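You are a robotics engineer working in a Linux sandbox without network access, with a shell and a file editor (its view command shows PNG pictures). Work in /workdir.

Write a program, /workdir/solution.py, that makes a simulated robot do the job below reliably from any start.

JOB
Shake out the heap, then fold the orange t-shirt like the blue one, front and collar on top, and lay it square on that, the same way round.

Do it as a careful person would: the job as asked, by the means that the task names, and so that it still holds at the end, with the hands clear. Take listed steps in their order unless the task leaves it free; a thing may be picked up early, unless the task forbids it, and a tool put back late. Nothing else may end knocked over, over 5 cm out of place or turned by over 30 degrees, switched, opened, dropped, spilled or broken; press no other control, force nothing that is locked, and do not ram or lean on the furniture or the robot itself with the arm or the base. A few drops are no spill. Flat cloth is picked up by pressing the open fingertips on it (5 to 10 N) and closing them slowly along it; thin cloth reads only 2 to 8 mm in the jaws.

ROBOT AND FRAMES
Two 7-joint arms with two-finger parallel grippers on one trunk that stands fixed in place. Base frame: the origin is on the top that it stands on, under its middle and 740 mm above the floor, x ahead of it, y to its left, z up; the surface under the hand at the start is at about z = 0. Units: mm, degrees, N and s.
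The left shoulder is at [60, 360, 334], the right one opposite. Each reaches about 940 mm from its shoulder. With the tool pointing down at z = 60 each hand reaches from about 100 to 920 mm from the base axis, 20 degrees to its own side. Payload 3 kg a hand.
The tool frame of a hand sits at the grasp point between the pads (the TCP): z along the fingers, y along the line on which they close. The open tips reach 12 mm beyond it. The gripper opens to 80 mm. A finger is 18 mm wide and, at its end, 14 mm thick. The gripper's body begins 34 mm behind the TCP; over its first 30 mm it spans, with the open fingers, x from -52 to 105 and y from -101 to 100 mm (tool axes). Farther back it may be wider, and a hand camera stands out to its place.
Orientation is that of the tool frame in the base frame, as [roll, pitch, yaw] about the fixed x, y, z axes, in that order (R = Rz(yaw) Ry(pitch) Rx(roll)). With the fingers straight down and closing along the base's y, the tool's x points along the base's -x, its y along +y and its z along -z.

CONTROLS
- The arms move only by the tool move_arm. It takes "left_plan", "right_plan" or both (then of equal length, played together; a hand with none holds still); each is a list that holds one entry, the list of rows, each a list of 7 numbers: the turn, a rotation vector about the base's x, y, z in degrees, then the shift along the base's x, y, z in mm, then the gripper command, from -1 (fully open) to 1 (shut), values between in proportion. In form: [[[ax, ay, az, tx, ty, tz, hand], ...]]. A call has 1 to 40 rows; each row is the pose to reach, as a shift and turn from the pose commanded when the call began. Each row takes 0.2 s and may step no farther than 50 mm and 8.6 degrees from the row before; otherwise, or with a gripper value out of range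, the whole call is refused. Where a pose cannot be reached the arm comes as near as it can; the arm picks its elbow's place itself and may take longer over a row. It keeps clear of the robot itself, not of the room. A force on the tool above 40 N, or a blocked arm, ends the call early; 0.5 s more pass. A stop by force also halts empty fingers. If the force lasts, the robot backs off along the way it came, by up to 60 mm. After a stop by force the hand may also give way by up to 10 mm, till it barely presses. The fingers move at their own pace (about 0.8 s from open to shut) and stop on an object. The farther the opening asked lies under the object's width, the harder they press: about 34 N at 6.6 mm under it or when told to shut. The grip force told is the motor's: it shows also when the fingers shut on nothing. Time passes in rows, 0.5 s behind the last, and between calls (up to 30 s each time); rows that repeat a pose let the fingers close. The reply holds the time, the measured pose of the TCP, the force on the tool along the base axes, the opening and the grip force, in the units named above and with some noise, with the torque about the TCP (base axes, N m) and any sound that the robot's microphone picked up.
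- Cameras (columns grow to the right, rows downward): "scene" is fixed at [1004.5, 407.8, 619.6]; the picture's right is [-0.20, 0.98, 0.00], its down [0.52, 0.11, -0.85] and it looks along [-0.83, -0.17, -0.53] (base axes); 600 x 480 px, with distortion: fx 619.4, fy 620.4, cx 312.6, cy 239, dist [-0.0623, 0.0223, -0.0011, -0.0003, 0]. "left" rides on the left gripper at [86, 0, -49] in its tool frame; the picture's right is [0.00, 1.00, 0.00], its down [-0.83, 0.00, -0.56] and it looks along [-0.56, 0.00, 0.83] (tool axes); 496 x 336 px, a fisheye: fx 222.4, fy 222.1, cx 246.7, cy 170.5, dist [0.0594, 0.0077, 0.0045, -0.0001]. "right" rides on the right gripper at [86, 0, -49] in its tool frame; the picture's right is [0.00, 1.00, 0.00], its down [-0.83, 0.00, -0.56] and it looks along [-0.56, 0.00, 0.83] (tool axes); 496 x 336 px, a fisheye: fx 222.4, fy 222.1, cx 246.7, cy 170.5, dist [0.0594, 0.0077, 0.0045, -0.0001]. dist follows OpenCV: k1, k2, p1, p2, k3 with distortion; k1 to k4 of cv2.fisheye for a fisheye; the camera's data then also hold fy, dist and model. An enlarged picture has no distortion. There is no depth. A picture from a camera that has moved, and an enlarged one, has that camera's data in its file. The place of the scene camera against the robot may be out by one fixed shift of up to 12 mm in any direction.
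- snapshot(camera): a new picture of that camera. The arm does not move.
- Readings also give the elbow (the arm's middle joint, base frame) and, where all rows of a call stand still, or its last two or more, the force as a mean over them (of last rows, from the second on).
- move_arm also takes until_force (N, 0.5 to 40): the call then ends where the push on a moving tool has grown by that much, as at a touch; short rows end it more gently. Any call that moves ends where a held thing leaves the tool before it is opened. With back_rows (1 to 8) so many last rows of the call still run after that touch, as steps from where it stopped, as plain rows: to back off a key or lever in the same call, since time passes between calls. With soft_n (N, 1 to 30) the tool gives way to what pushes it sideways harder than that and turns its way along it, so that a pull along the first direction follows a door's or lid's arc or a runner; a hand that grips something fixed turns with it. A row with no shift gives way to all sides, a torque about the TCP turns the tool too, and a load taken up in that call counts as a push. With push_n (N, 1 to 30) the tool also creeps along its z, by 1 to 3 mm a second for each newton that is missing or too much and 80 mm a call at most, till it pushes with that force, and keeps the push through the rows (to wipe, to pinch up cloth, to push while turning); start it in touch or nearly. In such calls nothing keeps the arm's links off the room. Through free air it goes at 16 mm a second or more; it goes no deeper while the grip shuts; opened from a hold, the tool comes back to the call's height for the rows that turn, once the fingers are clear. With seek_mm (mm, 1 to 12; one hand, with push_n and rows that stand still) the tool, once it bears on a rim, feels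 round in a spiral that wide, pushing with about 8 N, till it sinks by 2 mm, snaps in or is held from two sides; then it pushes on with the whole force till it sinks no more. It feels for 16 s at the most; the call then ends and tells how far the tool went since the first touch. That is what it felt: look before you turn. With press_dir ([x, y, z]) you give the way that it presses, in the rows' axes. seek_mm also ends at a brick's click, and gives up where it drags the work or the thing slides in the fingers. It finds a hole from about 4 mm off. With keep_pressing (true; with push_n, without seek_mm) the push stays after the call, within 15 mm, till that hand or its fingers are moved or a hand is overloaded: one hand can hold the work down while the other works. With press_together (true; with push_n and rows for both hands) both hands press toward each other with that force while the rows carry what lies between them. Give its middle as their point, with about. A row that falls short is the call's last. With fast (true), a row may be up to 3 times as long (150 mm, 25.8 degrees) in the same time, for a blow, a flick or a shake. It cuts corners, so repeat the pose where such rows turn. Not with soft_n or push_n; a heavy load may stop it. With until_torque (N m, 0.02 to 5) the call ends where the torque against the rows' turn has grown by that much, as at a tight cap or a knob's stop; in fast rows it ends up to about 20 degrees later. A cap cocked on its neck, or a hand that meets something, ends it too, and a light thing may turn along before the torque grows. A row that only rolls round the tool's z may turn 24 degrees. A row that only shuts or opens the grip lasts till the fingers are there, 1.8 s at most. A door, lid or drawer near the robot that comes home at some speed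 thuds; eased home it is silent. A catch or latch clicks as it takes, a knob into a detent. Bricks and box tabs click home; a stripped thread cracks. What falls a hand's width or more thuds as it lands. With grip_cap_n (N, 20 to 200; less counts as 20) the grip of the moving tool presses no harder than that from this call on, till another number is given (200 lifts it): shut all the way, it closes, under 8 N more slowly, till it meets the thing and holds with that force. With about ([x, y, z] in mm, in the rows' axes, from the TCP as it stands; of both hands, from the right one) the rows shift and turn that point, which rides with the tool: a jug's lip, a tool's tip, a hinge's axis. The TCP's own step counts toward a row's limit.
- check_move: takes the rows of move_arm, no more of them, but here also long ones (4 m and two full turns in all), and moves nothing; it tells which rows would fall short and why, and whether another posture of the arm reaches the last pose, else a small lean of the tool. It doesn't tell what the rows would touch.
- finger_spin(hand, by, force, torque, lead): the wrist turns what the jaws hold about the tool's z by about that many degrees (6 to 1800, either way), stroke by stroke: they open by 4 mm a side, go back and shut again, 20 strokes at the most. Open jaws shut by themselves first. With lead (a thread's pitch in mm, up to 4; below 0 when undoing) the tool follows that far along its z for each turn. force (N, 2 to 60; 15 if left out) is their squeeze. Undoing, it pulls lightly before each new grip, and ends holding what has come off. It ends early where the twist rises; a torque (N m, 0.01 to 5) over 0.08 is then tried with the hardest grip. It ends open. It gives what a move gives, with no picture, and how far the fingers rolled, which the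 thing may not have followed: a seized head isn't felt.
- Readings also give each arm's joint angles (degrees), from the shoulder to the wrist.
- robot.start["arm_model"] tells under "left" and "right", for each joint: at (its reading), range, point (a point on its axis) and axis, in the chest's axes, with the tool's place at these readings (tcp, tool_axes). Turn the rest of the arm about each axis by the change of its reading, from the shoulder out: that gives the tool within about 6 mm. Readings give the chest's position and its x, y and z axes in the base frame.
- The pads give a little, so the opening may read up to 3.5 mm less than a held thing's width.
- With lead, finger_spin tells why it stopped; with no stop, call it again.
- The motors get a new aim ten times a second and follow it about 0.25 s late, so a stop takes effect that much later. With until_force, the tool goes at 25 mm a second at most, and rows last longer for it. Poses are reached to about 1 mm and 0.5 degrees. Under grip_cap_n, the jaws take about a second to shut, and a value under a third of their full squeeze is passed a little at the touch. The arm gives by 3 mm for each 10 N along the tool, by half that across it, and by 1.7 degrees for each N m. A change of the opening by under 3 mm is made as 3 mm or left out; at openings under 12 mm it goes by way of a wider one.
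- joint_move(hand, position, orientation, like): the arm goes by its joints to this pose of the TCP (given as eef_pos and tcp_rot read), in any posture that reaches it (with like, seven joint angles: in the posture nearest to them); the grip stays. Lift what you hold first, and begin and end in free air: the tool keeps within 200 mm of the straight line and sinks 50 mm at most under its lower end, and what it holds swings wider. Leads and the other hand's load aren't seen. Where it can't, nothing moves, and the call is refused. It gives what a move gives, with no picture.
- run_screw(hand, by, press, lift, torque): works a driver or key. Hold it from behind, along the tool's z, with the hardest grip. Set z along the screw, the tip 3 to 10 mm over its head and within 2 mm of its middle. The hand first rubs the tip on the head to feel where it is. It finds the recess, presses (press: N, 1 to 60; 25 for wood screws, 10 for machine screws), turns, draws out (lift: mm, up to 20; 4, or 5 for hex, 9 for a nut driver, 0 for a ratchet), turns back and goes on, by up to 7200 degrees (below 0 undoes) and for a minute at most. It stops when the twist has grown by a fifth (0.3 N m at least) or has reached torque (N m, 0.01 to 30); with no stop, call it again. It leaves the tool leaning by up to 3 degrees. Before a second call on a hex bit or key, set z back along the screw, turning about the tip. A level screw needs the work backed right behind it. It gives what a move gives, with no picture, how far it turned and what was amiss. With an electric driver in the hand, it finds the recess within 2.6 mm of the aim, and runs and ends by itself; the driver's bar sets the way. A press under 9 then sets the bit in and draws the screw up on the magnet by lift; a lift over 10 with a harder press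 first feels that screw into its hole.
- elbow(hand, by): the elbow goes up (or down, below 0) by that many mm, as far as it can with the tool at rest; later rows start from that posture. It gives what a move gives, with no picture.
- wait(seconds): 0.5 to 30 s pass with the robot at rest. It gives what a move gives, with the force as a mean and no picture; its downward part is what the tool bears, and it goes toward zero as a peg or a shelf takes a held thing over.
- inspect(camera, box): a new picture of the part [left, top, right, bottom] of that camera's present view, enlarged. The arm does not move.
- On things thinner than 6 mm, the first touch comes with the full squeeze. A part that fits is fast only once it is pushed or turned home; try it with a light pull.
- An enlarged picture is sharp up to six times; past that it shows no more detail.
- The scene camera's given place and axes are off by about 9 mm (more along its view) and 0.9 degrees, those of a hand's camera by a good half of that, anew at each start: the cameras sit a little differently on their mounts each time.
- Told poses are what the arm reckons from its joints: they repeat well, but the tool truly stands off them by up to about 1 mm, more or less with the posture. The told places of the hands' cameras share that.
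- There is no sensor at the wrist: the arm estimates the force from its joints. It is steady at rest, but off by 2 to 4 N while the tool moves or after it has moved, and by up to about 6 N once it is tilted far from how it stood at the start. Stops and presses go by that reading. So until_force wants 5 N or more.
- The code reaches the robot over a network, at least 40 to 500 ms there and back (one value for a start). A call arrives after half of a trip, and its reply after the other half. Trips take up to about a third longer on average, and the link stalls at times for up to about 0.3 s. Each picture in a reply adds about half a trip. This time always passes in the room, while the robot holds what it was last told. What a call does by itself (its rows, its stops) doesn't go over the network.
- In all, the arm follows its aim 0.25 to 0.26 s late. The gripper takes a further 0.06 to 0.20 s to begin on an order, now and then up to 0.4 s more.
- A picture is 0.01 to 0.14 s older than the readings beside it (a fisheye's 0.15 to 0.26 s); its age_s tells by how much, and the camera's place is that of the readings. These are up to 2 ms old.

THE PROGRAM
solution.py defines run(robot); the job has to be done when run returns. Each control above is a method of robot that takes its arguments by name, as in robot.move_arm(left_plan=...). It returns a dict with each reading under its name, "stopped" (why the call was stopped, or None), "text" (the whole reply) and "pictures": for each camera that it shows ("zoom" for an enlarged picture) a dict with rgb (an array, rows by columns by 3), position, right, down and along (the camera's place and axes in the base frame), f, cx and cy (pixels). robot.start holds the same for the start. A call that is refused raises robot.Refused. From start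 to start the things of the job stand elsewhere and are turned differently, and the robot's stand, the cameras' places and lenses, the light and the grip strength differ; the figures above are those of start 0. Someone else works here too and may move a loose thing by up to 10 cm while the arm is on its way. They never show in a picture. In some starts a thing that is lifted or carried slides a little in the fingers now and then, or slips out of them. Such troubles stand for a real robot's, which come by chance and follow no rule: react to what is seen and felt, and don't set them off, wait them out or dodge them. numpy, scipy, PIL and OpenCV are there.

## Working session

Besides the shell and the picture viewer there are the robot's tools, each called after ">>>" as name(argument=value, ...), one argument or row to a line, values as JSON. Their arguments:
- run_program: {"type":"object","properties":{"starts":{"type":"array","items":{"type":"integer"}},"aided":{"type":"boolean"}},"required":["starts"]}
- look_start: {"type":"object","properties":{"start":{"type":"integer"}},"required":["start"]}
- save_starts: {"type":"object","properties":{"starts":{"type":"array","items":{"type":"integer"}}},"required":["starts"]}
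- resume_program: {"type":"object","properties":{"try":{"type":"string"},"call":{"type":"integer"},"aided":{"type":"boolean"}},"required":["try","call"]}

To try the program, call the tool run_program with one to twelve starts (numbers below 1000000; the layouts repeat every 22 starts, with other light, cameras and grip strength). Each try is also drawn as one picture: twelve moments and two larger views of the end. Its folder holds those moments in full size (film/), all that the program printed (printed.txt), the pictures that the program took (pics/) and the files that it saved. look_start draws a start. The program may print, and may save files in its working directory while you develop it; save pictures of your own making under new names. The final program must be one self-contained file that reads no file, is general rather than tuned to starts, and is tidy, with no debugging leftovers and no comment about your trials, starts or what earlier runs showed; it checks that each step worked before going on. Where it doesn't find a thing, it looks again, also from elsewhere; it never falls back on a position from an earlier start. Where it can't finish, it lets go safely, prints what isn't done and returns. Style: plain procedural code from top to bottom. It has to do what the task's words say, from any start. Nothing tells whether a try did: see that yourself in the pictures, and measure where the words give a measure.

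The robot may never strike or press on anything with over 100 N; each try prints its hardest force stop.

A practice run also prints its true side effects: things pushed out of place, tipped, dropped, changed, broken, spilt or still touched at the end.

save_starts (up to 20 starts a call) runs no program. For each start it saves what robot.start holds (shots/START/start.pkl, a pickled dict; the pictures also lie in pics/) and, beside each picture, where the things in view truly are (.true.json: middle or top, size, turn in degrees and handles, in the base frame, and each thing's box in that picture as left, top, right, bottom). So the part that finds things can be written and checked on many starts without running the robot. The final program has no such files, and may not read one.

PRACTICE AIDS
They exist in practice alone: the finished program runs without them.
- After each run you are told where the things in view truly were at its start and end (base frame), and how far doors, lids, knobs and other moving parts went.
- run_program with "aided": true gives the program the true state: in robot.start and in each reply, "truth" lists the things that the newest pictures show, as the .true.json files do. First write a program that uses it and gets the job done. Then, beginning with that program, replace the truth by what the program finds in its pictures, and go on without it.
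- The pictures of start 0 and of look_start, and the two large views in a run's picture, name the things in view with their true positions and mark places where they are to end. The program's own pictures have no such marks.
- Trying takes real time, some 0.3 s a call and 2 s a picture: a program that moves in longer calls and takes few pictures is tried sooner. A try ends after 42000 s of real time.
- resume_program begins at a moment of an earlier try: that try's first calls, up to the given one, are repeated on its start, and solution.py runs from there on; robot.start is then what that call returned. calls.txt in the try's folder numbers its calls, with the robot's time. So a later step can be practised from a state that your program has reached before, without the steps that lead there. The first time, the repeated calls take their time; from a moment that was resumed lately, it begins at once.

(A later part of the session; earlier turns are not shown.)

```bash
cd /workdir && cat dev/parts/4_*.py dev/parts/5_*.py
```

```text
# ---------------------------------------------------------------- handling cloth

def holding(hands, middle, z, angle, span=0, roll=10):
    """Poses of shut hands that stand span apart along angle, with their cameras outward.

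    The wrists of hands that are close together roll apart, unless the arm is bent too sharply for that.
    """
    poses = {}
    for h in hands:
        outward = SIDE[h] * heading(angle)
        p = middle + outward * span / 2
        lean = (len(hands) == 2) * (np.asarray(span) < 200) * np.clip((abs(p - SHOULDER[h]) + z - 390) / 8, 0, roll)
        poses[h] = pose(p, np.maximum(z, height(p, 5) + 22), angle - 90 - 90 * SIDE[h], outward * lean)
    return poses


def descent(h, grip, opening, inward, levels):
    """Poses so far above a pinch, with the jaws open and the finger on the inward side over the grip."""
    p = flat(grip) - inward * opening / 2
    lean = lean_of(leaned(h, pose(p, PINCH_Z, grip[..., 3], lean_of(grip))))
    z = PINCH_Z + 0.15 * abs(lean) + scene["pile_top"] * (off_pile(p) < -5)
    return pose(p[..., None], z[..., None] + levels, grip[..., 3:4], lean[..., None], opening)


def pinch_room(grips, opening, inward=0):
    return room({h: descent(h, grip, opening, inward, [135, 60, 0]) for h, grip in grips.items()}).min(-1)


def holds(h, least=0.7):
    return h in shut_hands() and least < now["reply"][h + "_opening"]


def check_hold(hands):
    for h in hands:
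        if not holds(h):
            raise RuntimeError(f"the {h} hand holds no cloth")


def pinch(grips, opening, inward=0, least=1.5):
    """Presses the open fingertips on the cloth and shuts them slowly; the one on the inward side stands still."""
    above = {h: descent(h, grip, opening, inward, [135, 42]) for h, grip in grips.items()}
    aside = {h: flat(grip) - np.mean([flat(g) for g in grips.values()]) for h, grip in grips.items()}
    travel({h: way[0] + pose(unit(aside[h]) * over(150 - abs(aside[h])), 0, 0) for h, way in above.items()})
    go(above, 100)
    gaps = np.r_[np.linspace(opening, 12, 5), 0, 0]
    for h, grip in grips.items():
        way = descent(h, grip, opening, inward, [25, 20, 15, 10, 6, 4, 2])
        for deeper in (0, 0.6, 1.2):
            go({h: way}, may_stop=True, until_force=12)
            z = max(way[-1, 2] - 2, now["reply"][h + "_eef_pos"][2] - 2.2) - deeper
            go({h: pose(flat(grip) - inward * gaps / 2, z + (gaps == 0), grip[3], lean_of(way[-1]), gaps)}, may_stop=True)
            if holds(h, least) or z > way[-1, 2] + 8:
                break
            go({h: pose(flat(now[h]), now[h][2] + np.array([4, 4, 4]), grip[3], lean_of(now[h]), opening)})
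    check_hold(grips)


def let_go(hands, toward, opening, stroke=0, climb=0):
    """Opens with one finger standing still, strokes the cloth's edge flat and rises."""
    shifts = toward * (opening * np.array([0.25] + [0.5] * 6) + stroke * np.array([0, 0, 0, 0.5, 1, 1, 1]))
    rises = np.array([0, 0, 0, climb / 2, climb, 50, 110])
    gaps = opening * np.array([0.5] + [1] * 6)
    keep = [0, 1, 2, 3, 4, 5, 6] if stroke > 20 else [0, 1, 2, 4, 5, 6] if stroke else [0, 1, 2, 5, 6]
    go({h: pose(flat(now[h]) + shifts, now[h][2] + rises, now[h][3], lean_of(now[h]), gaps)[keep] for h in hands})


def set_down(hands):
    """Lowers what these hands hold, opens them and lifts them clear."""
    ways = {}
    for h in hands:
        low = min(now[h][2], height(flat(now[h])) + 45)
        lean = unit(lean_of(now[h])) * min(abs(lean_of(now[h])), 12) * (abs(flat(now["left"] - now["right"])) < 200)
        ways[h] = pose(flat(now[h]), low + np.array([0, 0, 0, 0, 110]), now[h][3], lean, np.array([0, 34, 34, 34, 34]))
    go(ways)


def lift(goals, speed):
    """Peels the held shirt off the table and takes it to these poses."""
    start, end = (np.mean([flat(poses[h]) for h in goals]) for poses in (now, goals))
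    share = np.array([0.05, 0.3, 0.8, 1])
    detour = (scene["shirt"] - start) * np.array([0.08, 0.3, 0.4, 0]) - (end - start) * share * (share < 1)
    ways = {}
    for h, goal in goals.items():
        ways[h] = now[h] + np.outer(share, goal - now[h])
        ways[h][:, :3] += in_space(detour, (goal[2] - now[h][2]) * np.array([0.1, 0.2, 0.2, 0]))
    go(ways, speed)
    check_hold(goals)


def recover(keep_hold):
    """After a hitch: opens the hands and lifts them clear. One that holds the shirt up may keep it."""
    now["reply"] = now["robot"].wait(seconds=0.5)
    take_bearings(HANDS)
    keeper = [h for h in HANDS if keep_hold and holds(h) and now[h][2] > 120][:1]
    for h in HANDS:
        try:
            if h in keeper:
                scene["shirt"] = flat(now[h])
            elif holds(h) and not keeper:
                set_down([h])
            elif now[h][6] == 0 or now[h][2] < 120:
                go({h: pose(flat(now[h]), np.maximum(now[h][2], [0, 0, 0, 150]), now[h][3], lean_of(now[h]), 34)})
        except (RuntimeError, now["robot"].Refused) as hitch:
            print("while letting go:", hitch)


# ---------------------------------------------------------------- choosing places

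def awkward(h, p):
    """How hard it is for this hand to work at p."""
    reach = abs(p - SHOULDER[h])
    cramped = over(310 - reach) + 2 * over(280 - reach) + 3 * over(260 - abs(p - SHOULDER[OTHER[h]]))
    return cramped + over(reach - 680) + over(170 - np.real(p))


def pair_cost(frame, spot):
    """How hard it is to work with the left hand at this spot of the frame and the right one opposite."""
    askew = abs(np.angle(frame[1], deg=True))
    return awkward("left", place(frame, spot)) + awkward("right", place(frame, np.conj(spot))) + askew / 4


def crowding(frame, half):
    """The cost of a cloth of this half outline reaching onto the pile, against the arms or over the table's edge."""
    free = [off_pile(GRID) - 15, -outside(scene["table"], GRID) - 5] + [abs(GRID - s) - 105 for s in SHOULDER.values()]
    rim = even_outline(mirrored(half))[0]
    points = place((frame[0][:, None], frame[1][:, None]), np.r_[rim[::4], (rim[::12] + rim.mean()) / 2, rim.mean()])
    depth = over(-value_at(np.min(free, 0), points)).max(1)
    return 5 * depth + depth**2 / 4


def spots(xs, ys, angles, lengths=0):
    """Every combination of a place, a direction and a length."""
    return [a.ravel() for a in np.meshgrid(xs[:, None] + 1j * ys, heading(angles), lengths)]


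def cheapest(cost, margin):
    """The index of the cheapest candidate that leaves the arms room (margin gives that)."""
    for chunk in np.argsort(cost)[:1600].reshape(-1, 40):
        spare = margin(chunk)
        if spare.max() > 6:
            return chunk[np.argmin(cost[chunk] + over(20 - spare) + 1e4 * (spare <= 6))]
    raise RuntimeError("no room to lay the shirt")


# ---------------------------------------------------------------- shaking out

def shake_and_lay(hands, frame, laid, cost, drop, spans):
    """Lifts the held shirt, shakes it and lays its free end out flat; the hands keep their hold.

    The cheapest of the candidates is taken: frame is where the free end comes to lie, pointing away
    from the hands, and laid is the length that is laid. Gives the frame that was taken.
    """
    def way(k):
        away, far = frame[1][k, None], laid[k, None]
        back = np.array([-20, -20, 5, 0, 0, 0]) + far * np.array([0, 0, 0, 0.5, 1, 1])
        z = np.minimum(drop - back + [95, 50, 0, 0, 0, 0], [np.inf] * 5 + [45])
        span = spans[0] + (spans[1] - spans[0]) * np.array([0, 0, 0, 0.5, 1, 1])
        angle = pair_angle(away * (1j if len(hands) == 2 else -SIDE[hands[0]]))
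        return holding(hands, frame[0][k, None] - away * back, z, angle, span)

    k = cheapest(cost, lambda k: room(way(k), PARK).min(-1))
    ways = way(k)
    scene["lay"] = None, None
    lift({h: p[0] for h, p in ways.items()}, 90)
    flicks = np.array([-1, 1, -1, 1, -1, 1, 0, 0, 0, 0, 0])
    go({h: p[0] + pose(45 * frame[1][k] * flicks, 45 * flicks, 0) for h, p in ways.items()}, 135)
    go({h: p[1:-1] for h, p in ways.items()})
    scene["shirt"] = frame[0][k] - frame[1][k] * min(laid[k], 280) / 2
    check_hold(hands)
    return frame[0][k], frame[1][k]


def lay_in_line(h):
    """Lays the shirt that hangs from this hand in a line, with its lowest tip toward the other hand."""
    end, away, laid = spots(np.arange(160, 401, 20), SIDE[h] * np.arange(20, 261, 20),
                            -90 * SIDE[h] + np.arange(-45, 46, 7.5), 270)
    frame = (end + away * laid, away)
    cost = crowding(frame, [100 + 70j, -300 + 70j]) / 2 + 2 * awkward(OTHER[h], place(frame, 66)) + awkward(h, end) / 2
    cost += abs(frame[0] - 280 + 50j * SIDE[h]) / 3
    return shake_and_lay([h], frame, laid, cost, TIP_DROP, (0, 0))


def toward_trunk(longest):
    """Candidates for a lay with both hands that ends before the trunk: frames, lengths and the cost of the hands' place."""
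    end, away, laid = spots(np.arange(110, 291, 15), np.arange(-90, 91, 15), np.arange(-45, 46, 7.5), np.arange(longest, 99, -10))
    return (end + away * laid, away), laid, longest - laid + 0.15 * pair_cost((end, away), 130j)


def lay_by_tips(span, keeper=None, changes=2):
    """Lays out what hangs below the two held tips; below both sleeves that is the hem.

    The keeper holds on while the other hand looks for a better tip and changes over to it.
    """
    frame, laid, cost = toward_trunk(190)
    cost += crowding(frame, [12 + 150j, -90 + 170j, -190 + 170j]) + pair_cost(frame, -30 + 128j)
    lay = shake_and_lay(HANDS, frame, laid, cost, TIPS_DROP, (span, min(span, 260)))
    if keeper:
        free = OTHER[keeper]
        set_down([free])
        shirt = glance(place(lay, -70 + 70j * SIDE[free]))
        if shirt and not flat_hem(shirt, lay):
            top = free_sleeve(shirt, lay)
            if top and top[1] == SIDE[free] and sleeve(shirt, *top)[0] == free and abs(top[0][1] - lay[1]) > 0.27:
                take([free], *sleeve(shirt, *top)[1])
                return lay_by_tips(TIPS_SPAN)
            if not top and changes:
                take([free], *just_inside(shirt, outermost(shirt, lay, -40 + 40j * SIDE[free], 1, 150)))
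                return lay_by_tips(250, free, changes - 1)
    set_down(shut_hands())
    scene["lay"] = "by two tips", lay


def lay_by_hem(grips, inward):
    """Takes the hem's corners and lays the shirt out with its collar away from the robot."""
    pinch(grips, 30, inward)
    frame, laid, cost = toward_trunk(HEM_DROP - 6)
    cost += crowding(frame, [25, 32 + 76j, -30 + 195j, -90 + 230j, -170 + 195j, -250 + 145j]) + pair_cost(frame, -40 + 72j)
    cost += sum(np.minimum(*(awkward(h, place(frame, -102 + s)) for h in HANDS)) for s in (160j, -160j)) + 3 * over(180 - laid)
    lay = shake_and_lay(HANDS, frame, laid, cost, HEM_DROP, (HEM_SPAN, HEM_SPAN))
    set_down(HANDS)
    scene["lay"] = "by the hem", lay


def take(hands, spot, inward):
    """Pinches this spot across the inward direction with the first of these hands that has room; gives that hand."""
    angles = 90 + np.arange(-120, 121, 15)
    for h in hands:
        grips = holding([h], spot, 0, angles)
        spare = pinch_room(grips, 40)
        k = np.argmax(np.minimum(spare, 20) - abs(angles - 90) / 30 + 5 * abs((heading(angles) / inward).real))
        if spare[k] > 0:
            pinch({h: grips[h][k]}, 40)
            return h
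    raise RuntimeError("the shirt is out of reach")


def just_inside(shirt, tip):
    """A spot on the cloth just inside this point of its outline, and the direction that leads there."""
    inward = unit(GRID[shirt["mask"] & (abs(GRID - tip) < 45)].mean() - tip)
    return tip + 24 * inward, inward


def outermost(shirt, frame, around, outward, within):
    """The outline's outermost point near this place of the frame."""
    points = local(frame, shirt["edge"][0])
    return shirt["edge"][0][np.argmax((points / outward).real - 100 * over(abs(points - around) - within))]


def best_fit(shirt, model, directions):
    frame = fits(shirt["edge"], model, directions, 1)[0]
    return matched(shirt["edge"], model, frame).mean(), frame


def face_up(shirt, around):
    return np.sum(abs(shirt["print"] - around) < 70) * CELL**2 > 1000


def flat_hem(shirt, lay):
    """The grips for the hem's corners and their inward direction, if the hem lies flat there; else None."""
    share, frame = best_fit(shirt, pattern(HEM), lay[1] * heading(np.arange(-24, 25, 3)))
    left, right = (outermost(shirt, frame, 143j * side, 1 + 1j * side, 50) - frame[1] * (38 + 18j * side) for side in (1, -1))
    if share > 0.75 and area(shirt["mask"]) > 52000:
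        return holding(HANDS, (left + right) / 2, 0, pair_angle(left - right), abs(left - right)), 1j * unit(left - right)
    return None


def sleeve(shirt, frame, side):
    """The hand that has to take this sleeve for the shirt to end face down, and where to take it."""
    hand = "left" if (side > 0) != face_up(shirt, place(frame, -145)) else "right"
    return hand, just_inside(shirt, outermost(shirt, frame, -110 + 190j * side, 1j * side, 80))


def free_sleeve(shirt, lay):
    """Where a shoulder with its sleeve lies flat: the frame of the shirt's top and the side of that sleeve; else None."""
    model, found = pattern(TOP + SLEEVE), []
    for side in (1, -1):
        shown = part_of(model, side * model[0].imag > -100)
        found.append((*best_fit(shirt, shown, lay[1] * heading(-side * np.arange(-5, 71, 3))), side))
    share, frame, side = max(found, key=lambda f: f[0])
    return (frame, side) if share > 0.7 and abs(np.angle(frame[1] / lay[1], deg=True)) < 56 else None


def spread(h, owner, doubt=40):
    """Passes the shirt on till it hangs by a true tip in the owner's hand; then lays it out by that and the lowest tip.

    From a true tip the shirt is longest. The more doubt there is about the hold, the more length is asked for.
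    """
    for passes in range(5):
        line = lay_in_line(h)
        for held in (True, False):
            shirt = glance(line[0])
            if shirt is None:
                raise RuntimeError("the shirt is out of sight")
            tip = outermost(shirt, line, -80, 1, 220)
            beyond = local(line, tip).real
            if held and h == owner and beyond > 12 + doubt - 15 * passes**2:
                take([OTHER[h]], *just_inside(shirt, tip))
                return lay_by_tips(min(330 + beyond, TIPS_SPAN), owner)
            if held:
                set_down([h])
        owner = OTHER[owner]
        h = take([owner, OTHER[owner]], *just_inside(shirt, tip))
    raise RuntimeError("the shirt stays tangled")


def spread_by_sleeve(shirt, frame, sides):
    owner, where = min((sleeve(shirt, frame, side) for side in sides), key=lambda s: awkward(s[0], s[1][0]))
    spread(take([owner, OTHER[owner]], *where), owner, 0)


def spread_by_tip(shirt, merit):
    """Spreads the shirt from the point of its outline with the most merit that can be taken well."""
    points = shirt["edge"][0]
    unsound = over(outside(scene["table"], points) + 30) + over(25 - off_pile(points))
    unsound += np.minimum(*(awkward(h, points) for h in HANDS))
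    luck = now["dice"].uniform(0, 1 + 40 * scene["hitches"], len(points))
    spot, inward = just_inside(shirt, points[np.argmax(merit - unsound + luck)])
    h = take(sorted(HANDS, key=lambda h: awkward(h, spot) + abs(spot - SHOULDER[h]) / 20), spot, inward)
    spread(h, h)


def spread_further(shirt, lay):
    """Goes on from a lay by two tips: to the hem if that lies flat, else toward a hold on both sleeves."""
    hem = flat_hem(shirt, lay)
    if hem and pinch_room(hem[0], 30, hem[1]) > -3:
        return lay_by_hem(*hem)
    if top := free_sleeve(shirt, lay):
        return spread_by_sleeve(shirt, top[0], top[1:])
    return spread_by_tip(shirt, local(lay, shirt["edge"][0]).real)
```

```bash
cd /workdir && cat dev/parts/6_*.py; echo ------; cat dev/hooks.py; echo ------; cat dev/cheat.py; echo -----; cat dev/xh.py; echo -----; cat dev/x35.py
```

```text
# ---------------------------------------------------------------- folding

def edge_along(shirt, frame, start, direction):
    """How far the cloth reaches from a point of the frame in this direction."""
    steps = np.arange(0, 260.0)
    on_cloth = value_at(shirt["mask"], place(frame, start + direction * steps))
    return steps[on_cloth.argmin()]


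def widths(shirt, frame):
    """How far the cloth reaches to the left and to the right, at three places along the sleeves."""
    return np.array([[edge_along(shirt, frame, t, 1j * side) for t in (-60, -90, -120)] for side in (1, -1)])


def top_of(shirt, lay):
    """The frame of a shirt that was laid by its hem, and whether it lies ready to be folded."""
    model = pattern(TOP + [-165 + 170j, -175 + 145j, -260 + 145j])
    model = part_of(model, (model[0].real > -58) | (model[0].real < -180))
    _, frame = best_fit(shirt, model, lay[1] * heading(np.arange(-8, 9, 2)))
    shoulders = matched(shirt["edge"], model, frame)[model[0].real > -58].mean()
    return frame, shoulders > 0.6 and widths(shirt, frame)[:, 1:].min() > 125 and not face_up(shirt, place(frame, -145))


def fold_sleeve(shirt, frame, side):
    """Pinches the sleeve's edge and turns it over onto the back; one that is folded too wide is drawn further in."""
    inward, reach = -1j * side * frame[1], widths(shirt, frame)[int(side < 0)]
    folded = reach[1] < 125
    along = -65 - 27 * reach.argmax() if folded else -86
    edge = min(edge_along(shirt, frame, along, 1j * side), 200)
    start = place(frame, along + 1j * side * (edge - 32))
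    goal = place(frame, along - 4 + 1j * side * (2 * FOLD_LINE - edge - 12 if folded else 8))
    sweep = np.linspace(0, np.pi, 7)[1:]
    p = start + (goal - start) * (1 - np.cos(sweep)) / 2
    z = np.interp(sweep, [0, np.pi], [18, 30]) + min(0.55 * abs(goal - start), 60) * np.sin(sweep)
    choices = []
    for h in HANDS:
        for angle in pair_angle(inward * np.array([1j, -1j])):
            grips, way = holding([h], start, 0, angle), holding([h], p, z, angle)
            spare = min(pinch_room(grips, 28, inward), room(way).min(), 30)
            choices.append((spare - abs(angle - 90) / 50 - awkward(h, start) / 10 - abs(start - SHOULDER[h]) / 100, spare, grips, way))
    _, spare, grips, way = max(choices, key=lambda c: c[0])
    if spare < -5:
        raise RuntimeError("a sleeve is out of reach")
    pinch(grips, 28, inward)
    go(way)
    check_hold(grips)
    let_go(grips, inward, 30, 8, 15)


def s_way(frame, base, span):
    """The hands' way that lays the hanging shirt in this frame: hem first, then the chest back over it.

    Hands that are drawn together and turned keep the sides of the hem shut as it lands.
    """
    along = np.array([52, 52, -46, -114, -142, -112, -42, 15, 48])
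    z = np.array([405, 365, 295, 210, 165, 180, 160, 108, 40])
    origin, direction = np.asarray(frame[0])[..., None], np.asarray(frame[1])[..., None]
    gathered = np.array([1, 1, 1, 1, 1, 0.7, 0.3, 0, 0])
    spans = np.maximum(span + 10 - (10 + GATHER) * gathered, 124)
    ways = holding(HANDS, origin + direction * along, z + base, pair_angle(direction / 1j), spans)
    return {h: way + pose(0, 0, SIDE[h] * TWIST * gathered) for h, way in ways.items()}


def free_spot(span):
    """A frame on the bare table where the folded shirt can be laid and be fetched by one hand."""
    spot, direction, _ = spots(np.arange(200, 601, 20), np.arange(-400, 401, 20), 180 + np.arange(-45, 46, 15))
    carrier = min(HANDS, key=lambda h: abs(scene["pile"][0] - SHOULDER[h]))
    frame = (spot, direction)
    cost = crowding(frame, [130 + 110j, -130 + 110j]) + 2 * awkward(carrier, place(frame, -60))
    cost += sum(pair_cost((spot, -direction), t + 72j) for t in (140, -110)) + abs(direction - scene["pile"][1]) * 20
    k = cheapest(cost, lambda k: room(s_way((spot[k], direction[k]), 0, span)).min(-1))
    return spot[k], direction[k]


def fold_in_half(shirt, frame):
    """Lifts the shirt by its shoulders and lays it folded on the pile, or beside it if both hands cannot get there."""
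    aside = 1j * np.array([1, -1]) * (np.clip(widths(shirt, frame)[:, :2].mean(1), 82, 98) - 14)
    left, right = (place(frame, s - 60 - INSET + edge_along(shirt, frame, s - 60, 1)) for s in aside)
    span = abs(left - right)
    spot = None if room(s_way(scene["pile"], scene["pile_top"], span)).min() > 2 else free_spot(span)
    base = 0 if spot else scene["pile_top"]
    pinch(holding(HANDS, (left + right) / 2, 0, pair_angle(left - right), span), min(INSET, 28), 1j * unit(left - right))
    scene["lay"] = None, None
    lift({h: way[0] for h, way in s_way(spot or scene["pile"], base, span).items()}, 45)
    follow_pile([corrected(p) for p in snap(HANDS)])
    target = spot or scene["pile"]
    scene["shirt"] = target[0]
    go(s_way(target, base, span))
    check_hold(HANDS)
    let_go(HANDS, target[1], 24, 53)
    scene["lay"] = "folded", None


def fold(shirt, frame):
    """Does the next fold of the shirt that lies face down in this frame. False if it no longer lends itself to that."""
    collar = pattern(TOP)
    in_place = matched(shirt["edge"], collar, frame)[abs(collar[0].imag) < 70].mean() > 0.4
    reach = widths(shirt, frame)
    too_wide = np.array([1, -1])[(reach - [0, 0, 6]).max(1) > FOLD_LINE + 10 + 5 * scene["folds"]]
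    scene["folds"] += 1
    if not in_place or reach.min() < 66 or scene["folds"] > 4:
        return False
    for side in too_wide:
        fold_sleeve(shirt, frame, side)
    if too_wide.size == 0:
        fold_in_half(shirt, frame)
    return True


def folded_frame(shirt):
    """The frame of the shirt if it lies neatly folded, front up, else None."""
    if not face_up(shirt, shirt["middle"]) or not 0.7 < area(shirt["mask"]) / 32000 < 1.4:
        return None
    points = shirt["edge"][0]
    turn = heading(cv2.minAreaRect(np.c_[points.real, points.imag].astype("f4"))[2]) * 1j ** np.arange(4)
    direction = turn[np.argmax(((shirt["middle"] - shirt["print"].mean()) / turn).real)]
    q = points / direction
    low, high = (np.percentile(q.real, k) + 1j * np.percentile(q.imag, k) for k in (2, 98))
    frame, size = ((low + high) / 2 * direction, direction), high - low
    filled = area(shirt["mask"]) / (size.real * size.imag)
    print_at = local(frame, shirt["print"].mean())
    neat = abs(size.real - 194) < 25 and abs(size.imag - 174) < 25 and filled > 0.85 and abs(print_at.imag) < 22
    return frame if neat else None


def off_target(frame):
    """How far the folded shirt's corners are from where they belong."""
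    corners = np.array([95 + 84j, 95 - 84j, -95 + 84j, -95 - 84j])
    miss = local(scene["pile"], place(frame, corners)) - corners
    return max(abs(miss.real).max(), abs(miss.imag).max())


def carry(shirt, frame):
    """Takes the folded shirt by the middle of its fold and lays it on the pile, collar end first."""
    start = place(frame, 46 - edge_along(shirt, frame, 0, -1))
    goal, direction = scene["pile"]
    p = np.r_[start + frame[1] * np.array([16, 76, 76]), goal + direction * np.array([95, 85, 10, -52])]
    z = np.r_[height(start) + np.array([90, 200, 240]), scene["pile_top"] + np.array([225, 160, 95, 27])]
    choices = []
    for h in HANDS:
        for first in pair_angle(frame[1] * np.array([1j, -1j])):
            for full_turn in (-360, 0, 360):
                turn = np.angle(direction / frame[1], deg=True) + full_turn
                grips = holding([h], start, 0, first)
                way = holding([h], p, z, first + turn * np.array([0, 0, 0, 1, 1, 1, 1]))
                spare = min(pinch_room(grips, 44, frame[1]), room(way).min(), 30)
                choices.append((spare - abs(turn) / 50, grips, way))
    spare, grips, way = max(choices, key=lambda c: c[0])
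    if spare < -8:
        raise RuntimeError("the pile is out of reach")
    pinch(grips, 44, frame[1], 4)
    go(way)
    check_hold(grips)
    scene["shirt"] = goal
    let_go(grips, -direction, 44)


# ---------------------------------------------------------------- the job

def advance():
    """Looks at the shirt and does the next step. True once it lies folded on the pile."""
    if shut_hands():
        return spread(shut_hands()[0], shut_hands()[0])
    shirt = look() if scene["shirt"] is not None else None
    if shirt is None:
        scene["shirt"] = survey(now["dice"].uniform(-12, 12) if "camera_error" in scene else 0)
        return False
    how, frame = scene["lay"]
    if how == "by two tips" and scene["hitches"] < 2:
        return spread_further(shirt, frame)
    if how == "by the hem" and scene["hitches"] < 2:
        frame, ready = top_of(shirt, frame)
        if not ready:
            return spread_by_sleeve(shirt, frame, (1, -1))
        how = "face down"
        scene.update(lay=(how, frame), folds=0)
    if how == "face down" and fold(shirt, frame):
        return False
    if how == "folded" and (frame := folded_frame(shirt)):
        return off_target(frame) < 20 or carry(shirt, frame)
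    return spread_by_tip(shirt, abs(shirt["edge"][0] - shirt["middle"]))


def run(robot):
    scene.clear()
    scene.update(shirt=None, lay=(None, None), hitches=0)
    now.clear()
    now.update(robot=robot, reply=robot.start, dice=np.random.default_rng(0))
    take_bearings(HANDS)
    for _ in range(ROUNDS):
        try:
            if advance():
                print("The orange t-shirt lies folded on the blue one.")
                return
            scene["hitches"] = 0
        except (RuntimeError, robot.Refused) as hitch:
            print("step broken off:", hitch)
            scene["hitches"] += 1
            recover(scene["hitches"] < 2)
    recover(False)
    print("Not done: the orange t-shirt does not lie neatly folded on the blue one.")
------


# ======== dev hooks
import os, time, pickle, traceback
_T0 = time.time(); _N = [0]
_MOCK = os.environ.get("MOCKDIR")
LIMIT = float(os.environ.get("LIMIT", 380))
def say(*a):
    with open("log.txt", "a") as f: f.write(" ".join(map(str, a)) + "\n")
print = say
def _c(p): return f"({p.real:.0f},{p.imag:.0f})"
def _f(fr): return _c(fr[0]) + f"@{np.angle(fr[1], deg=True):.0f}"
def _t(): return f"t={now['reply']['time']:.0f} c={_V.get('calls')}"
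def _wrap(name, after=None, before=None):
    f = globals()[name]
    def g(*a, **k):
        if before: before(*a, **k)
        r = f(*a, **k)
        if after: after(r, *a, **k)
        return r
    globals()[name] = g
_V = {"tag": "start"}
def _tag(t): return lambda *a, **k: _V.update(tag=t)
def _save():
    if "im" in _V: cv2.imwrite(_V["name"], _V["im"][::-1, ::-1, ::-1])
def _px(p): q = (np.asarray(p) - _V["o"]) / 1.5; return np.stack([q.imag, q.real], -1).round().astype("i4")
def _dots(P, c):
    for q in _px(P): cv2.circle(_V["im"], tuple(map(int, q)), 0, c)
def _truth(key):
    return [t for t in _V.get("truth") or [] if key in t["name"]]
def _after_follow(r, pics):
    _V["pic"] = pics[0]
    if len(pics) > 1: say("   hang", _true_in((np.mean([flat(now[h]) for h in HANDS]), 1j * unit(flat(now["left"]) - flat(now["right"])))))
    if len(pics) > 1 or abs(_V.get("pile", 0) - scene["pile"][0]) > 4: say("   pile", _f(scene["pile"]), [(t["centre"], t.get("yaw")) for t in _truth("blue") + _truth("yellow")]); _V["pile"] = scene["pile"][0]
_wrap("follow_pile", _after_follow)
def _after_look(sh, p, z=0):
    _N[0] += 1
    c = sh["middle"] if sh else p
    _V["o"] = c - 300 - 300j; g = _V["o"] + 1.5 * (np.arange(400)[:, None] + 1j * np.arange(400))
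    _V["im"] = np.clip(np.exp(np.nan_to_num(from_above(_V["pic"], height(g) + 4, g))) * 1.4, 0, 255).astype("u1")
    _V["name"] = f"v_{_N[0]:02d}.png"
    pickle.dump({"pic": _V["pic"], "scene": dict(scene), "truth": _V.get("truth"), "last": _V.get("last"), "now": {h: now[h] for h in HANDS}}, open(f"s_{_N[0]:02d}.pkl", "wb"))
    if sh: _dots(sh["edge"][0], (0, 255, 0))
    _dots(even_outline(place(scene["pile"], mirrored(FOLDED)))[0][::2], (255, 255, 255))
    if "last" in _V: _dots(place(_V["last"], np.r_[np.arange(-60, 61, 6) * 1j, -np.arange(0, 90, 6)]), (120, 120, 255))
    for t in _truth("orange"):
        if "own_corners" in t:
            for k, q in enumerate(_px(flat(np.array(t["own_corners"] + [t["neck"]])))): cv2.putText(_V["im"], "o", (int(q[0]) - 4, int(q[1]) + 3), 0, 0.45, [(255, 0, 255), (255, 0, 255), (0, 0, 0), (0, 0, 0), (255, 255, 255)][k], 1)
    _save()
    say(f"L{_N[0]} {_t()} real={time.time()-_T0:.0f} step={_V['tag']}", sh and f"mid {_c(sh['middle'])} area {area(sh['mask'])/1000:.0f} print {len(sh['print'])*CELL**2:.0f} whole {sh['whole']} held {shut_hands()}")
_wrap("glance", _after_look)
def _after_fit(r, sh, model, dirs):
    if r[0] > 0.62: _dots(place(r[1], model[0]), (80, 200, 255)); _save()
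    say(f"   fit {len(model[0])} {r[0]:.2f} {_f(r[1])}")
_wrap("best_fit", _after_fit)
_wrap("top_of", lambda r, sh, lay: say("   top", _f((local(lay, r[0][0]), r[0][1] / lay[1])), r[1], widths(sh, r[0]).astype(int).tolist()))
def _before_pinch(grips, opening, inward=0, least=0):
    if "im" in _V:
        for h, g in grips.items():
            d = 1j * heading(g[3]) * opening / 2; m = flat(g) - inward * opening / 2
            cv2.line(_V["im"], *[tuple(map(int, q)) for q in _px([m - d, m + d])], (255, 255, 0) if h == "left" else (0, 255, 255), 2)
        _save()
    _V["tries"] = []
def _hands(hs): return " ".join(f"{h[0]}{now[h][:6].round().astype(int).tolist()} op {now['reply'][h+'_opening']}" for h in hs)
_wrap("pinch", lambda r, grips, *a, **k: say("   pinch", _t(), _hands(grips), *_V["tries"]), _before_pinch)
def _after_go(r, ways, speed=45, may_stop=False, **k):
    R = now["reply"]
    if may_stop:
        h = list(ways)[0]; _V["tries"].append(f"[z{R[h+'_eef_pos'][2]} F{R[h+'_wrist_force'][2]:.0f}{' STOP' if R['stopped'] else ''}" if k else f"{R[h+'_opening']}{' STOP' if R['stopped'] else ''}]")
    for h in ways:
        if not _MOCK:
            e = np.linalg.norm(arm_balls(h, now[h])[0][len(HAND_BALLS)] - R[h + "_elbow"])
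            if e > 130 and abs(e - _V.get("e", 0)) > 30: _V["e"] = e; say("   elbow off", h, round(e), now[h].round().tolist(), R[h + "_joint angles"])
            q5 = R[h + "_joint angles"][4]
            if abs(q5) > 50 and abs(q5 - _V.get("q5" + h, 0)) > 25: _V["q5" + h] = q5; say("   wrist off", h, now[h].round().tolist(), R[h + "_joint angles"])
_wrap("go", _after_go)
def _after_lay(r, hands, frame, laid, cost, drop, spans):
    _V["last"] = r; _V["tag"] = {TIP_DROP: "line", TIPS_DROP: "tips", HEM_DROP: "hem"}[drop]
    say("   laid", _V["tag"], _f(r), _t(), _hands(hands))
_wrap("shake_and_lay", _after_lay)
_wrap("fold_sleeve", None, _tag("sleeve")); _wrap("fold_in_half", None, _tag("folded")); _wrap("carry", None, _tag("carried"))
def _shot(tag):
    if _MOCK or not _V.get("film"): return
    p = np.mean([now[h][:3] for h in shut_hands()], 0) - [0, 0, 120] if shut_hands() else in_space(scene["shirt"], 40)
    c = _V["scenecam"]; x, y, d = (p - c["position"]) @ camera_axes(c); r = c["f"] * (260 if shut_hands() else 160) / d
    u, v = np.clip(c["cx"] + c["f"] * x / d, r, 600 - r), np.clip(c["cy"] + c["f"] * y / d, min(r, 240), 480 - min(r, 240))
    z = now["robot"].inspect(camera="scene", box=[int(u - r), max(0, int(v - r)), int(u + r), min(480, int(v + r))])["pictures"]["zoom"]["rgb"]
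    _V["k"] = _V.get("k", 0) + 1; cv2.imwrite(f"x_{_V['k']:02d}{tag}.png", z[..., ::-1])
_wrap("lift", lambda *a: _V["tag"] == "folded" and _shot("hang"))
_wrap("let_go", lambda *a: _V["tag"] in ("folded", "carried") and _shot("done"), lambda *a: _V["tag"] in ("folded", "carried") and _shot("laid"))
_wrap("let_go", None, lambda hs, *a, **k: say("   release", _t(), _hands(hs)))
_wrap("recover", None, lambda k: say("   recover", _t(), _hands(HANDS), _V.get("tries", "")) or _V.update(tag=_V["tag"].rstrip("X") + "X"))
_wrap("survey", lambda r, *a: say("survey", _t(), r, "pile" in scene and (_f(scene["pile"]), round(scene["pile_top"]), scene["table"][1].round().tolist(), scene["camera_error"].round(1).tolist())))
def _true_in(fr):
    return [np.round(np.c_[local(fr, flat(P)).real, local(fr, flat(P)).imag, P[:, 2]]).astype(int).tolist() for P in [np.array(t["own_corners"] + [t["neck"], t["centre"]]) for t in _truth("orange") if "own_corners" in t]]
_wrap("fold", None, lambda sh, fr: say("   widths", widths(sh, fr).astype(int).tolist(), _true_in(fr)))
def _after_folded(r, sh):
    q = local(r or scene["pile"], sh["edge"][0])
    say("   folded", r and (_f((local(scene["pile"], r[0]), r[1] / scene["pile"][1])), round(off_target(r))), "size", round(np.ptp(q.real)), round(np.ptp(q.imag)))
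    say("   true", _true_in(r if r and abs(r[0] - scene["pile"][0]) > 100 else scene["pile"]), [(t["centre"], t.get("yaw")) for t in _truth("blue")], _f(scene["pile"]))
    if not _MOCK:
        z = now["robot"].inspect(camera=_V["pic"]["hand"], box=[178, 60, 318, 200])["pictures"]["zoom"]["rgb"]
        cv2.imwrite(f"z_{_N[0]:02d}.png", z[..., ::-1])
_wrap("folded_frame", _after_folded)
def _before_adv():
    if now["reply"]["time"] - now["robot"].start["time"] > LIMIT + 90 * (scene["lay"][0] in ("by the hem", "face down", "folded")): raise SystemExit
_wrap("advance", None, _before_adv)
_run = run
class _Spy:
    def __init__(s, r): s.r = r; s.start = r.start; s.Refused = r.Refused; _V["calls"] = 0
    def __getattr__(s, name):
        def f(**k):
            try: out = getattr(s.r, name)(**k)
            except s.Refused as e: say("   REFUSED", name, str(e)[:160], k.get("position", "")); raise
            _V["calls"] += 1
            if "short" in out.get("text", ""): say("   TEXT", out["text"][max(0, out["text"].index("short") - 60):][:260].replace("\n", " "))
            if name == "snapshot": _V["truth"] = out.get("truth")
            return out
        return f
def run(robot):
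    if "scene" in robot.start.get("pictures", {}): _V["scenecam"] = robot.start["pictures"]["scene"]; _V["film"] = True
    try: _run(_Spy(robot))
    except SystemExit: say("time limit")
    except Exception: say(traceback.format_exc()[-900:])
    say("end", _t(), f"real={time.time()-_T0:.0f}")
------
# practice only: find sleeves by the truth, stop after the first fold
def _sleeves(): 
    t = [t for t in _truth("orange") if "own_corners" in t]
    return flat(np.array(t[0]["own_corners"][2:])) if t else None
_by_tip = spread_by_tip
def spread_by_tip(shirt, merit):
    S = _sleeves()
    if _V.get("folds", 0) >= FOLDS_WANTED: raise SystemExit
    if S is not None and scene["hitches"] == 0:
        P = shirt["edge"][0]
        c = [(abs(P - s).min() + awkward(h, s) / 3 + over(25 - off_pile(s)), h, P[abs(P - s).argmin()]) for h, s in zip(HANDS, S)]
        d, h, tip = min(c, key=lambda c: c[0])
        if d < 45: return spread(take([h, OTHER[h]], *just_inside(shirt, tip)), h, 0)
    return _by_tip(shirt, merit)
_sleeve = sleeve
def sleeve(shirt, frame, side):
    hand, where = _sleeve(shirt, frame, side); S = _sleeves()
    return (hand if S is None else HANDS[abs(S - where[0]).argmin()]), where
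_wrap("fold_in_half", lambda *a: _V.update(folds=_V.get("folds", 0) + 1))
FOLDS_WANTED = 1
def _variant(r, *a):
    v = VARIANTS[min(VARIANTS, key=lambda p: abs(p - scene["pile"][0]))]
    globals().update(v); say("   variant", v)
_wrap("survey", _variant)
PILES = {0: 537-4j, 1: 181-566j, 2: 311-499j, 3: 394+12j, 4: 629+104j, 5: 514-11j, 6: 513-7j, 7: 431-3j, 8: 547+167j, 9: 419+40j, 10: 584+299j, 11: 605+92j, 12: 415+55j, 13: 573+39j, 14: 488-26j, 15: 465+72j, 16: 607+86j, 17: 363-539j, 18: 594+64j, 19: 527-7j}
-----
# experiment helpers on top of the real program
def truth_now():
    now["robot"].snapshot(camera="scene")
def pairframe(): return (np.mean([flat(now[h]) for h in HANDS]), 1j * unit(flat(now["left"]) - flat(now["right"])))
def note(tag, frame=None, shot=False):
    if _MOCK: return
    now["robot"].wait(seconds=0.8); truth_now()
    if not _truth("orange"): now["robot"].snapshot(camera="left")
    say(f"{tag:10s}", _true_in(frame or pairframe()), [now["reply"][h + "_opening"] for h in HANDS])
    if shot: _shot(tag)
def twisted(poses, twist):
    return {h: p + SIDE[h] * twist * np.eye(7)[3] for h, p in poses.items()}
-----
# experiment: ways to keep the hem shut
def fold_sleeve(shirt, frame, side):
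    inward, reach = -1j * side * frame[1], widths(shirt, frame)[int(side < 0)]
    folded = reach[1] < 125
    along = -65 - 27 * reach.argmax() if folded else SLEEVE_AT
    edge = min(edge_along(shirt, frame, along, 1j * side), 200)
    start = place(frame, along + 1j * side * (edge - 32))
    goal = place(frame, (along - 4 if folded else -88) + 1j * side * (2 * FOLD_LINE - edge - 12 if folded else 0))
    sweep = np.linspace(0, np.pi, 7)[1:]
    p = start + (goal - start) * (1 - np.cos(sweep)) / 2
    z = np.interp(sweep, [0, np.pi], [18, 30]) + min(0.55 * abs(goal - start), 60) * np.sin(sweep)
    choices = []
    for h in HANDS:
        for angle in pair_angle(inward * np.array([1j, -1j])):
            grips, way = holding([h], start, 0, angle), holding([h], p, z, angle)
            spare = min(pinch_room(grips, 28, inward), room(way).min(), 30)
            choices.append((spare - abs(angle - 90) / 50 - awkward(h, start) / 10 - abs(start - SHOULDER[h]) / 100, spare, grips, way))
    _, spare, grips, way = max(choices, key=lambda c: c[0])
    if spare < -5:
        raise RuntimeError("a sleeve is out of reach")
    _V["tag"] = "sleeve"
    pinch(grips, 28, inward)
    go(way)
    check_hold(grips)
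    let_go(grips, inward, 30, 8, 15)

def x_way(frame, base, span, along, z, k, gather, twist, roll):
    along, z, k = (np.array(a, float) for a in (along, z, k))
    origin, direction = np.asarray(frame[0])[..., None], np.asarray(frame[1])[..., None]
    spans = np.maximum(span + 10 - (10 + gather) * k, 118)
    ways = holding(HANDS, origin + direction * along, z + base, pair_angle(direction / 1j), spans, 15 + (roll - 15) * k)
    return {h: way + pose(0, 0, SIDE[h] * twist * k) for h, way in ways.items()}
ALL, PLAIN = (20, 25, 27), (0, 0, 15)
def s_way(frame, base, span, setting=ALL):
    return x_way(frame, base, span, [52, 52, -46, -114, -142, -112, -42, 15, 48], [405, 365, 295, 210, 165, 180, 160, 108, 40], [1, 1, 1, 1, 1, .7, .3, 0, 0], *setting)
def xnote(tag, frame=None, pics=False):
    note(tag, frame, pics)
    say("           blue", [(t["centre"], t.get("yaw")) for t in _truth("blue")], _hands(HANDS))
    if pics:
        pickle.dump({"pics": [now["robot"].snapshot(camera=h)["pictures"][h] | {"hand": h} for h in HANDS], "scene": dict(scene), "frame": frame, "now": {h: now[h] for h in HANDS}}, open(f"m_{tag}.pkl", "wb"))
def fold_in_half(shirt, frame):
    _V["tag"] = "folded"
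    aside = 1j * np.array([1, -1]) * (np.clip(widths(shirt, frame)[:, :2].mean(1), 82, 98) - 14)
    left, right = (place(frame, s - 60 - INSET + edge_along(shirt, frame, s - 60, 1)) for s in aside)
    span = abs(left - right)
    say("   pile room", room(s_way(scene["pile"], scene["pile_top"], span)).round().tolist(), room(s_way(scene["pile"], scene["pile_top"], span, PLAIN)).round().tolist())
    spot = None if room(s_way(scene["pile"], scene["pile_top"], span)).min() > 2 else free_spot(span)
    base = 0 if spot else scene["pile_top"]
    pinch(holding(HANDS, (left + right) / 2, 0, pair_angle(left - right), span), min(INSET, 28), 1j * unit(left - right))
    scene["lay"] = None, None
    target = spot or scene["pile"]
    way = lambda along, z, setting, k=1: x_way(target, base, span, along, z, k, *setting)
    lift({h: w[0] for h, w in way([52], [405], PLAIN).items()}, 45)
    follow_pile([corrected(p) for p in snap(HANDS)])
    target = spot or scene["pile"]
    scene["shirt"] = target[0]
    for tag, setting in (("roll", (0, 0, 27)), ("+narrow", (20, 0, 27)), ("+twist", ALL)):
        go(way([52], [405], setting)); xnote(tag)
    A, Z = [52, 52, -46, -114, -142], [405, 365, 295, 210, 165]
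    go(way(A, Z, ALL)); xnote("land_all", target, True)
    go(way(A[::-1], Z[::-1], ALL)); go(way([52], [405], PLAIN)); xnote("plain2")
    go(way(A, Z, PLAIN)); xnote("land_plain", target, True)
    go(way(A[::-1], Z[::-1], PLAIN))
    if FINISH == "dab":
        D, E = [-50, -50, -50, 30, 70], [405, 365, 365, 290, 215]
        go(way(D, E, PLAIN)); xnote("dabbed", target, True)
        go(way(D[:2:-1] + [0, 52, 52], E[:2:-1] + [365, 405, 405], PLAIN)); xnote("plain3")
        go(way(A, Z, PLAIN)); xnote("land_dab", target, True)
    else:
        go(way([-5, -5, -5, -5, 0, 55, 45, -46, -114, -142], [405, 400, 390, 380, 352, 300, 278, 252, 203, 165], PLAIN)); xnote("land_z", target, True)
    go(way([-112, -42, 15, 48], [180, 160, 108, 40], PLAIN, [.7, .3, 0, 0]))
    check_hold(HANDS)
    let_go(HANDS, target[1], 24, 53)
    scene["lay"] = "folded", None
    _V["folds"] = 1
_A, _B = dict(SLEEVE_AT=-86), dict(SLEEVE_AT=-112)
_C, _D = dict(FINISH="dab"), dict(FINISH="z")
VARIANTS = {PILES[l]: v for ls, v in (((0, 1, 3), {**_A, **_C}), ((5, 2, 7), {**_B, **_C}), ((19, 10, 9), {**_A, **_D}), ((14, 4, 12), {**_B, **_D})) for l in ls}
LIMIT = 290
```

```bash
cd /workdir && ls runs | tail -15; cat fold2.py; python3 fold2.py 035 135,137,141,144 400; cat mockall.sh; cat dev/mock3.py
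```

```text
034_start93
034_start95
034_start97
035_start132
035_start133
035_start134
035_start135
035_start136
035_start137
035_start139
035_start141
035_start144
035_start146
035_start151
035_start340
# fold2.py <try> [starts] [size]: hem lay, after sleeves, mid-lay, result
from lib0 import *
import sys,glob,re,os
T=sys.argv[1]; S=sys.argv[2].split(',') if len(sys.argv)>2 and sys.argv[2] else None; N=int(sys.argv[3]) if len(sys.argv)>3 else 270
ims=[]
def tile(f,tag,crop=0):
    o=np.zeros((N,N,3),'u1')
    if f and os.path.exists(f):
        i=np.array(Image.open(f).convert('RGB'))
        if crop: i=i[crop:-crop,crop:-crop]
        k=N/max(i.shape[:2]); i=cv2.resize(i,None,fx=k,fy=k,interpolation=cv2.INTER_AREA if k<1 else cv2.INTER_CUBIC); o[:i.shape[0],:i.shape[1]]=i[:N,:N]
    ims.append(cv2.putText(o,tag,(3,14),0,.5,(255,255,0),1))
for d in sorted(glob.glob(f'runs/{T}_*')):
    s=d.split('start')[-1]
    if S and s not in S: continue
    L=[(int(a),b) for a,b in re.findall(r'^L(\d+) .*step=(\w+)',open(d+'/log.txt').read(),re.M)]
    H=[n for n,st in L if st=='hem']
    if not H: continue
    h=H[0]; tile(f'{d}/v_{h:02d}.png',f'{s} L{h}',40); tile(f'{d}/v_{h+1:02d}.png',f'L{h+1}',40)
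    z=sorted(glob.glob(f'{d}/z_*.png')); tile(z[0] if z else f'{d}/v_{h+2:02d}.png','next',0 if z else 40)
grid(ims,6)
#!/bin/bash
cd /workdir
for f in ${FACES:-0 1}; do for l in ${@:-0 1 2 3 5 6 7 9 10 12 14 19}; do echo "$l $f"; done; done | xargs -P2 -L1 sh -c 'timeout 500 python3 dev/mock3.py $0 $1 > /tmp/mock_$0_$1.txt 2>&1'
for f in ${FACES:-0 1}; do for l in ${@:-0 1 2 3 5 6 7 9 10 12 14 19}; do echo "== $l $f: $(grep -o 'step=[a-zX]*' /tmp/mock_${l}_$f.txt | cut -c6- | tr '\n' ' ') $(grep ^end /tmp/mock_${l}_$f.txt)"; grep -E '!!|broken|Error|Not done|letting' /tmp/mock_${l}_$f.txt | cut -c1-170 | uniq | head -4; done; done
# scripted cloth + IK check for the v2 program: mock3.py <layout> [variant]
import sys,os,pickle,numpy as np,cv2,shutil
from scipy.spatial.transform import Rotation as Rot
sys.path.insert(0,'/workdir/dev'); sys.path.insert(0,'/workdir'); import cal
from dry import Dry
from lib0 import project
L=int(sys.argv[1]); VAR=int(sys.argv[2]) if len(sys.argv)>2 else 0
d=f'/tmp/mock/{L}_{VAR}'; shutil.rmtree(d,ignore_errors=True); os.makedirs(d); os.chdir(d); os.environ['MOCKDIR']=d; os.environ['LIMIT']='700'
G={}; exec(compile(open('/workdir/solution.py').read(),'solution.py','exec'),G)
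SC=pickle.load(open('/workdir/dev/scenes.pkl','rb'))[L]
place,mirrored,flat,unit,local=G['place'],G['mirrored'],G['flat'],G['unit'],G['local']
C={'poly':SC['heap']+np.exp(1j*np.arange(14)*np.pi/7)*np.tile([105,80],7),'daisy':None,'tips':0,'hem':0,'line':0}
def dense(p): return np.concatenate([np.linspace(a,b,12) for a,b in zip(p,np.roll(p,-1))])
class M(Dry):
    def __init__(s,i): super().__init__(i,G['say']); s.sv=cal.survey(i)
    def move_arm(s,**k):
        r=super().move_arm(**k)
        for h in ('left','right'): s.r[h+'_opening']=r[h+'_opening']=max(r[h+'_opening'],5)
        return r
    def snapshot(s,camera):
        s.r['time']+=.4; s.n+=1
        for k,(h,p) in enumerate(s.sv):
            if h==camera: s.sv.pop(k); return {'pictures':{camera:p}}
        p=dict(s.start['pictures'][camera]); R=Rot.from_euler('xyz',s.r[camera+'_tcp_rot'],degrees=True)
        p['position']=list(np.array(s.r[camera+'_eef_pos'])+R.apply([86,0,-49]));p['right']=R.apply([0,1,0]);p['down']=R.apply([-.828,0,-.561]);p['along']=R.apply([-.561,0,.828])
        q=G['corrected']({**p,'hand':camera})
        im=np.zeros_like(p['rgb']); im[:]=(130,90,55)
        def fill(poly,z,c):
            u,v,_=project(q,G['in_space'](poly,z)); cv2.fillPoly(im,[(np.c_[u,v]*16).astype('i4')],c,cv2.LINE_8,4)
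        fill(dense(place(SC['pile'],mirrored(G['FOLDED']))),35,(55,75,95))
        P=dense(C['poly']); fill(P,G['height'](P)+4,(150,78,48))
        if C['daisy'] is not None: P=C['daisy']+43*np.exp(1j*np.arange(20)*np.pi/10); fill(P,G['height'](P)+4,(160,150,135))
        p['rgb']=im
        return {'pictures':{camera:p}}
def laid(fr,hands,frame,l,cost,drop,spans):
    now=G['now']; back=min(local(fr,np.mean([flat(now[h]) for h in hands])).real-50,-150); C['daisy']=None
    def cut(P): q=local(fr,dense(P)); return place(fr,np.maximum(q.real,back)+1j*q.imag)
    if drop==420:
        C['line']+=1; s=-30 if C['line']==1 else 85
        C['poly']=place(fr,np.array([s,s-50+45j,-290+50j,-290-50j,s-60-55j]))
    elif drop==290:
        C['tips']+=1
        if C['tips']==1:
            side=-1 if VAR else 1
            S=mirrored(G['TOP']+G['SLEEVE']+[-372+143j]); f=(0,G['heading'](-36*side)); P=place(f,S); P=P-P.real.max()-1j*place(f,-145).imag
            C['poly']=cut(place(fr,P)); C['daisy']=None
        else: C['poly']=cut(place(fr,mirrored([0,143j,-200+143j,-260+180j])))
    else:
        C['hem']+=1; C['fr']=fr
        C['poly']=cut(place(fr,mirrored(G['TOP']+[-75+185j,-160+185j,-170+146j,-372+143j])))
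        if VAR and C['hem']==1: C['daisy']=place(fr,-140)
G['_wrap']('shake_and_lay',laid)
def sleeve(r,shirt,frame,s):
    q=local(C['fr'],C['poly']); lim=88+np.maximum(-q.real-150,0)*.25; C['poly']=place(C['fr'],q.real+1j*s*np.minimum(q.imag*s,lim))
G['_wrap']('fold_sleeve',sleeve)
def packet(fr): C['poly']=place(fr,mirrored([88,97+48j,82+84j,-96+82j,-96])); C['daisy']=place(fr,-48)
def lg(r,hands,toward,*a):
    if len(hands)==2: packet((G['scene']['shirt'],toward))
G['_wrap']('let_go',lg); G['_wrap']('carry',lambda *a: packet(G['scene']['pile']))
G['run'](M(L)); print(open('log.txt').read())
```

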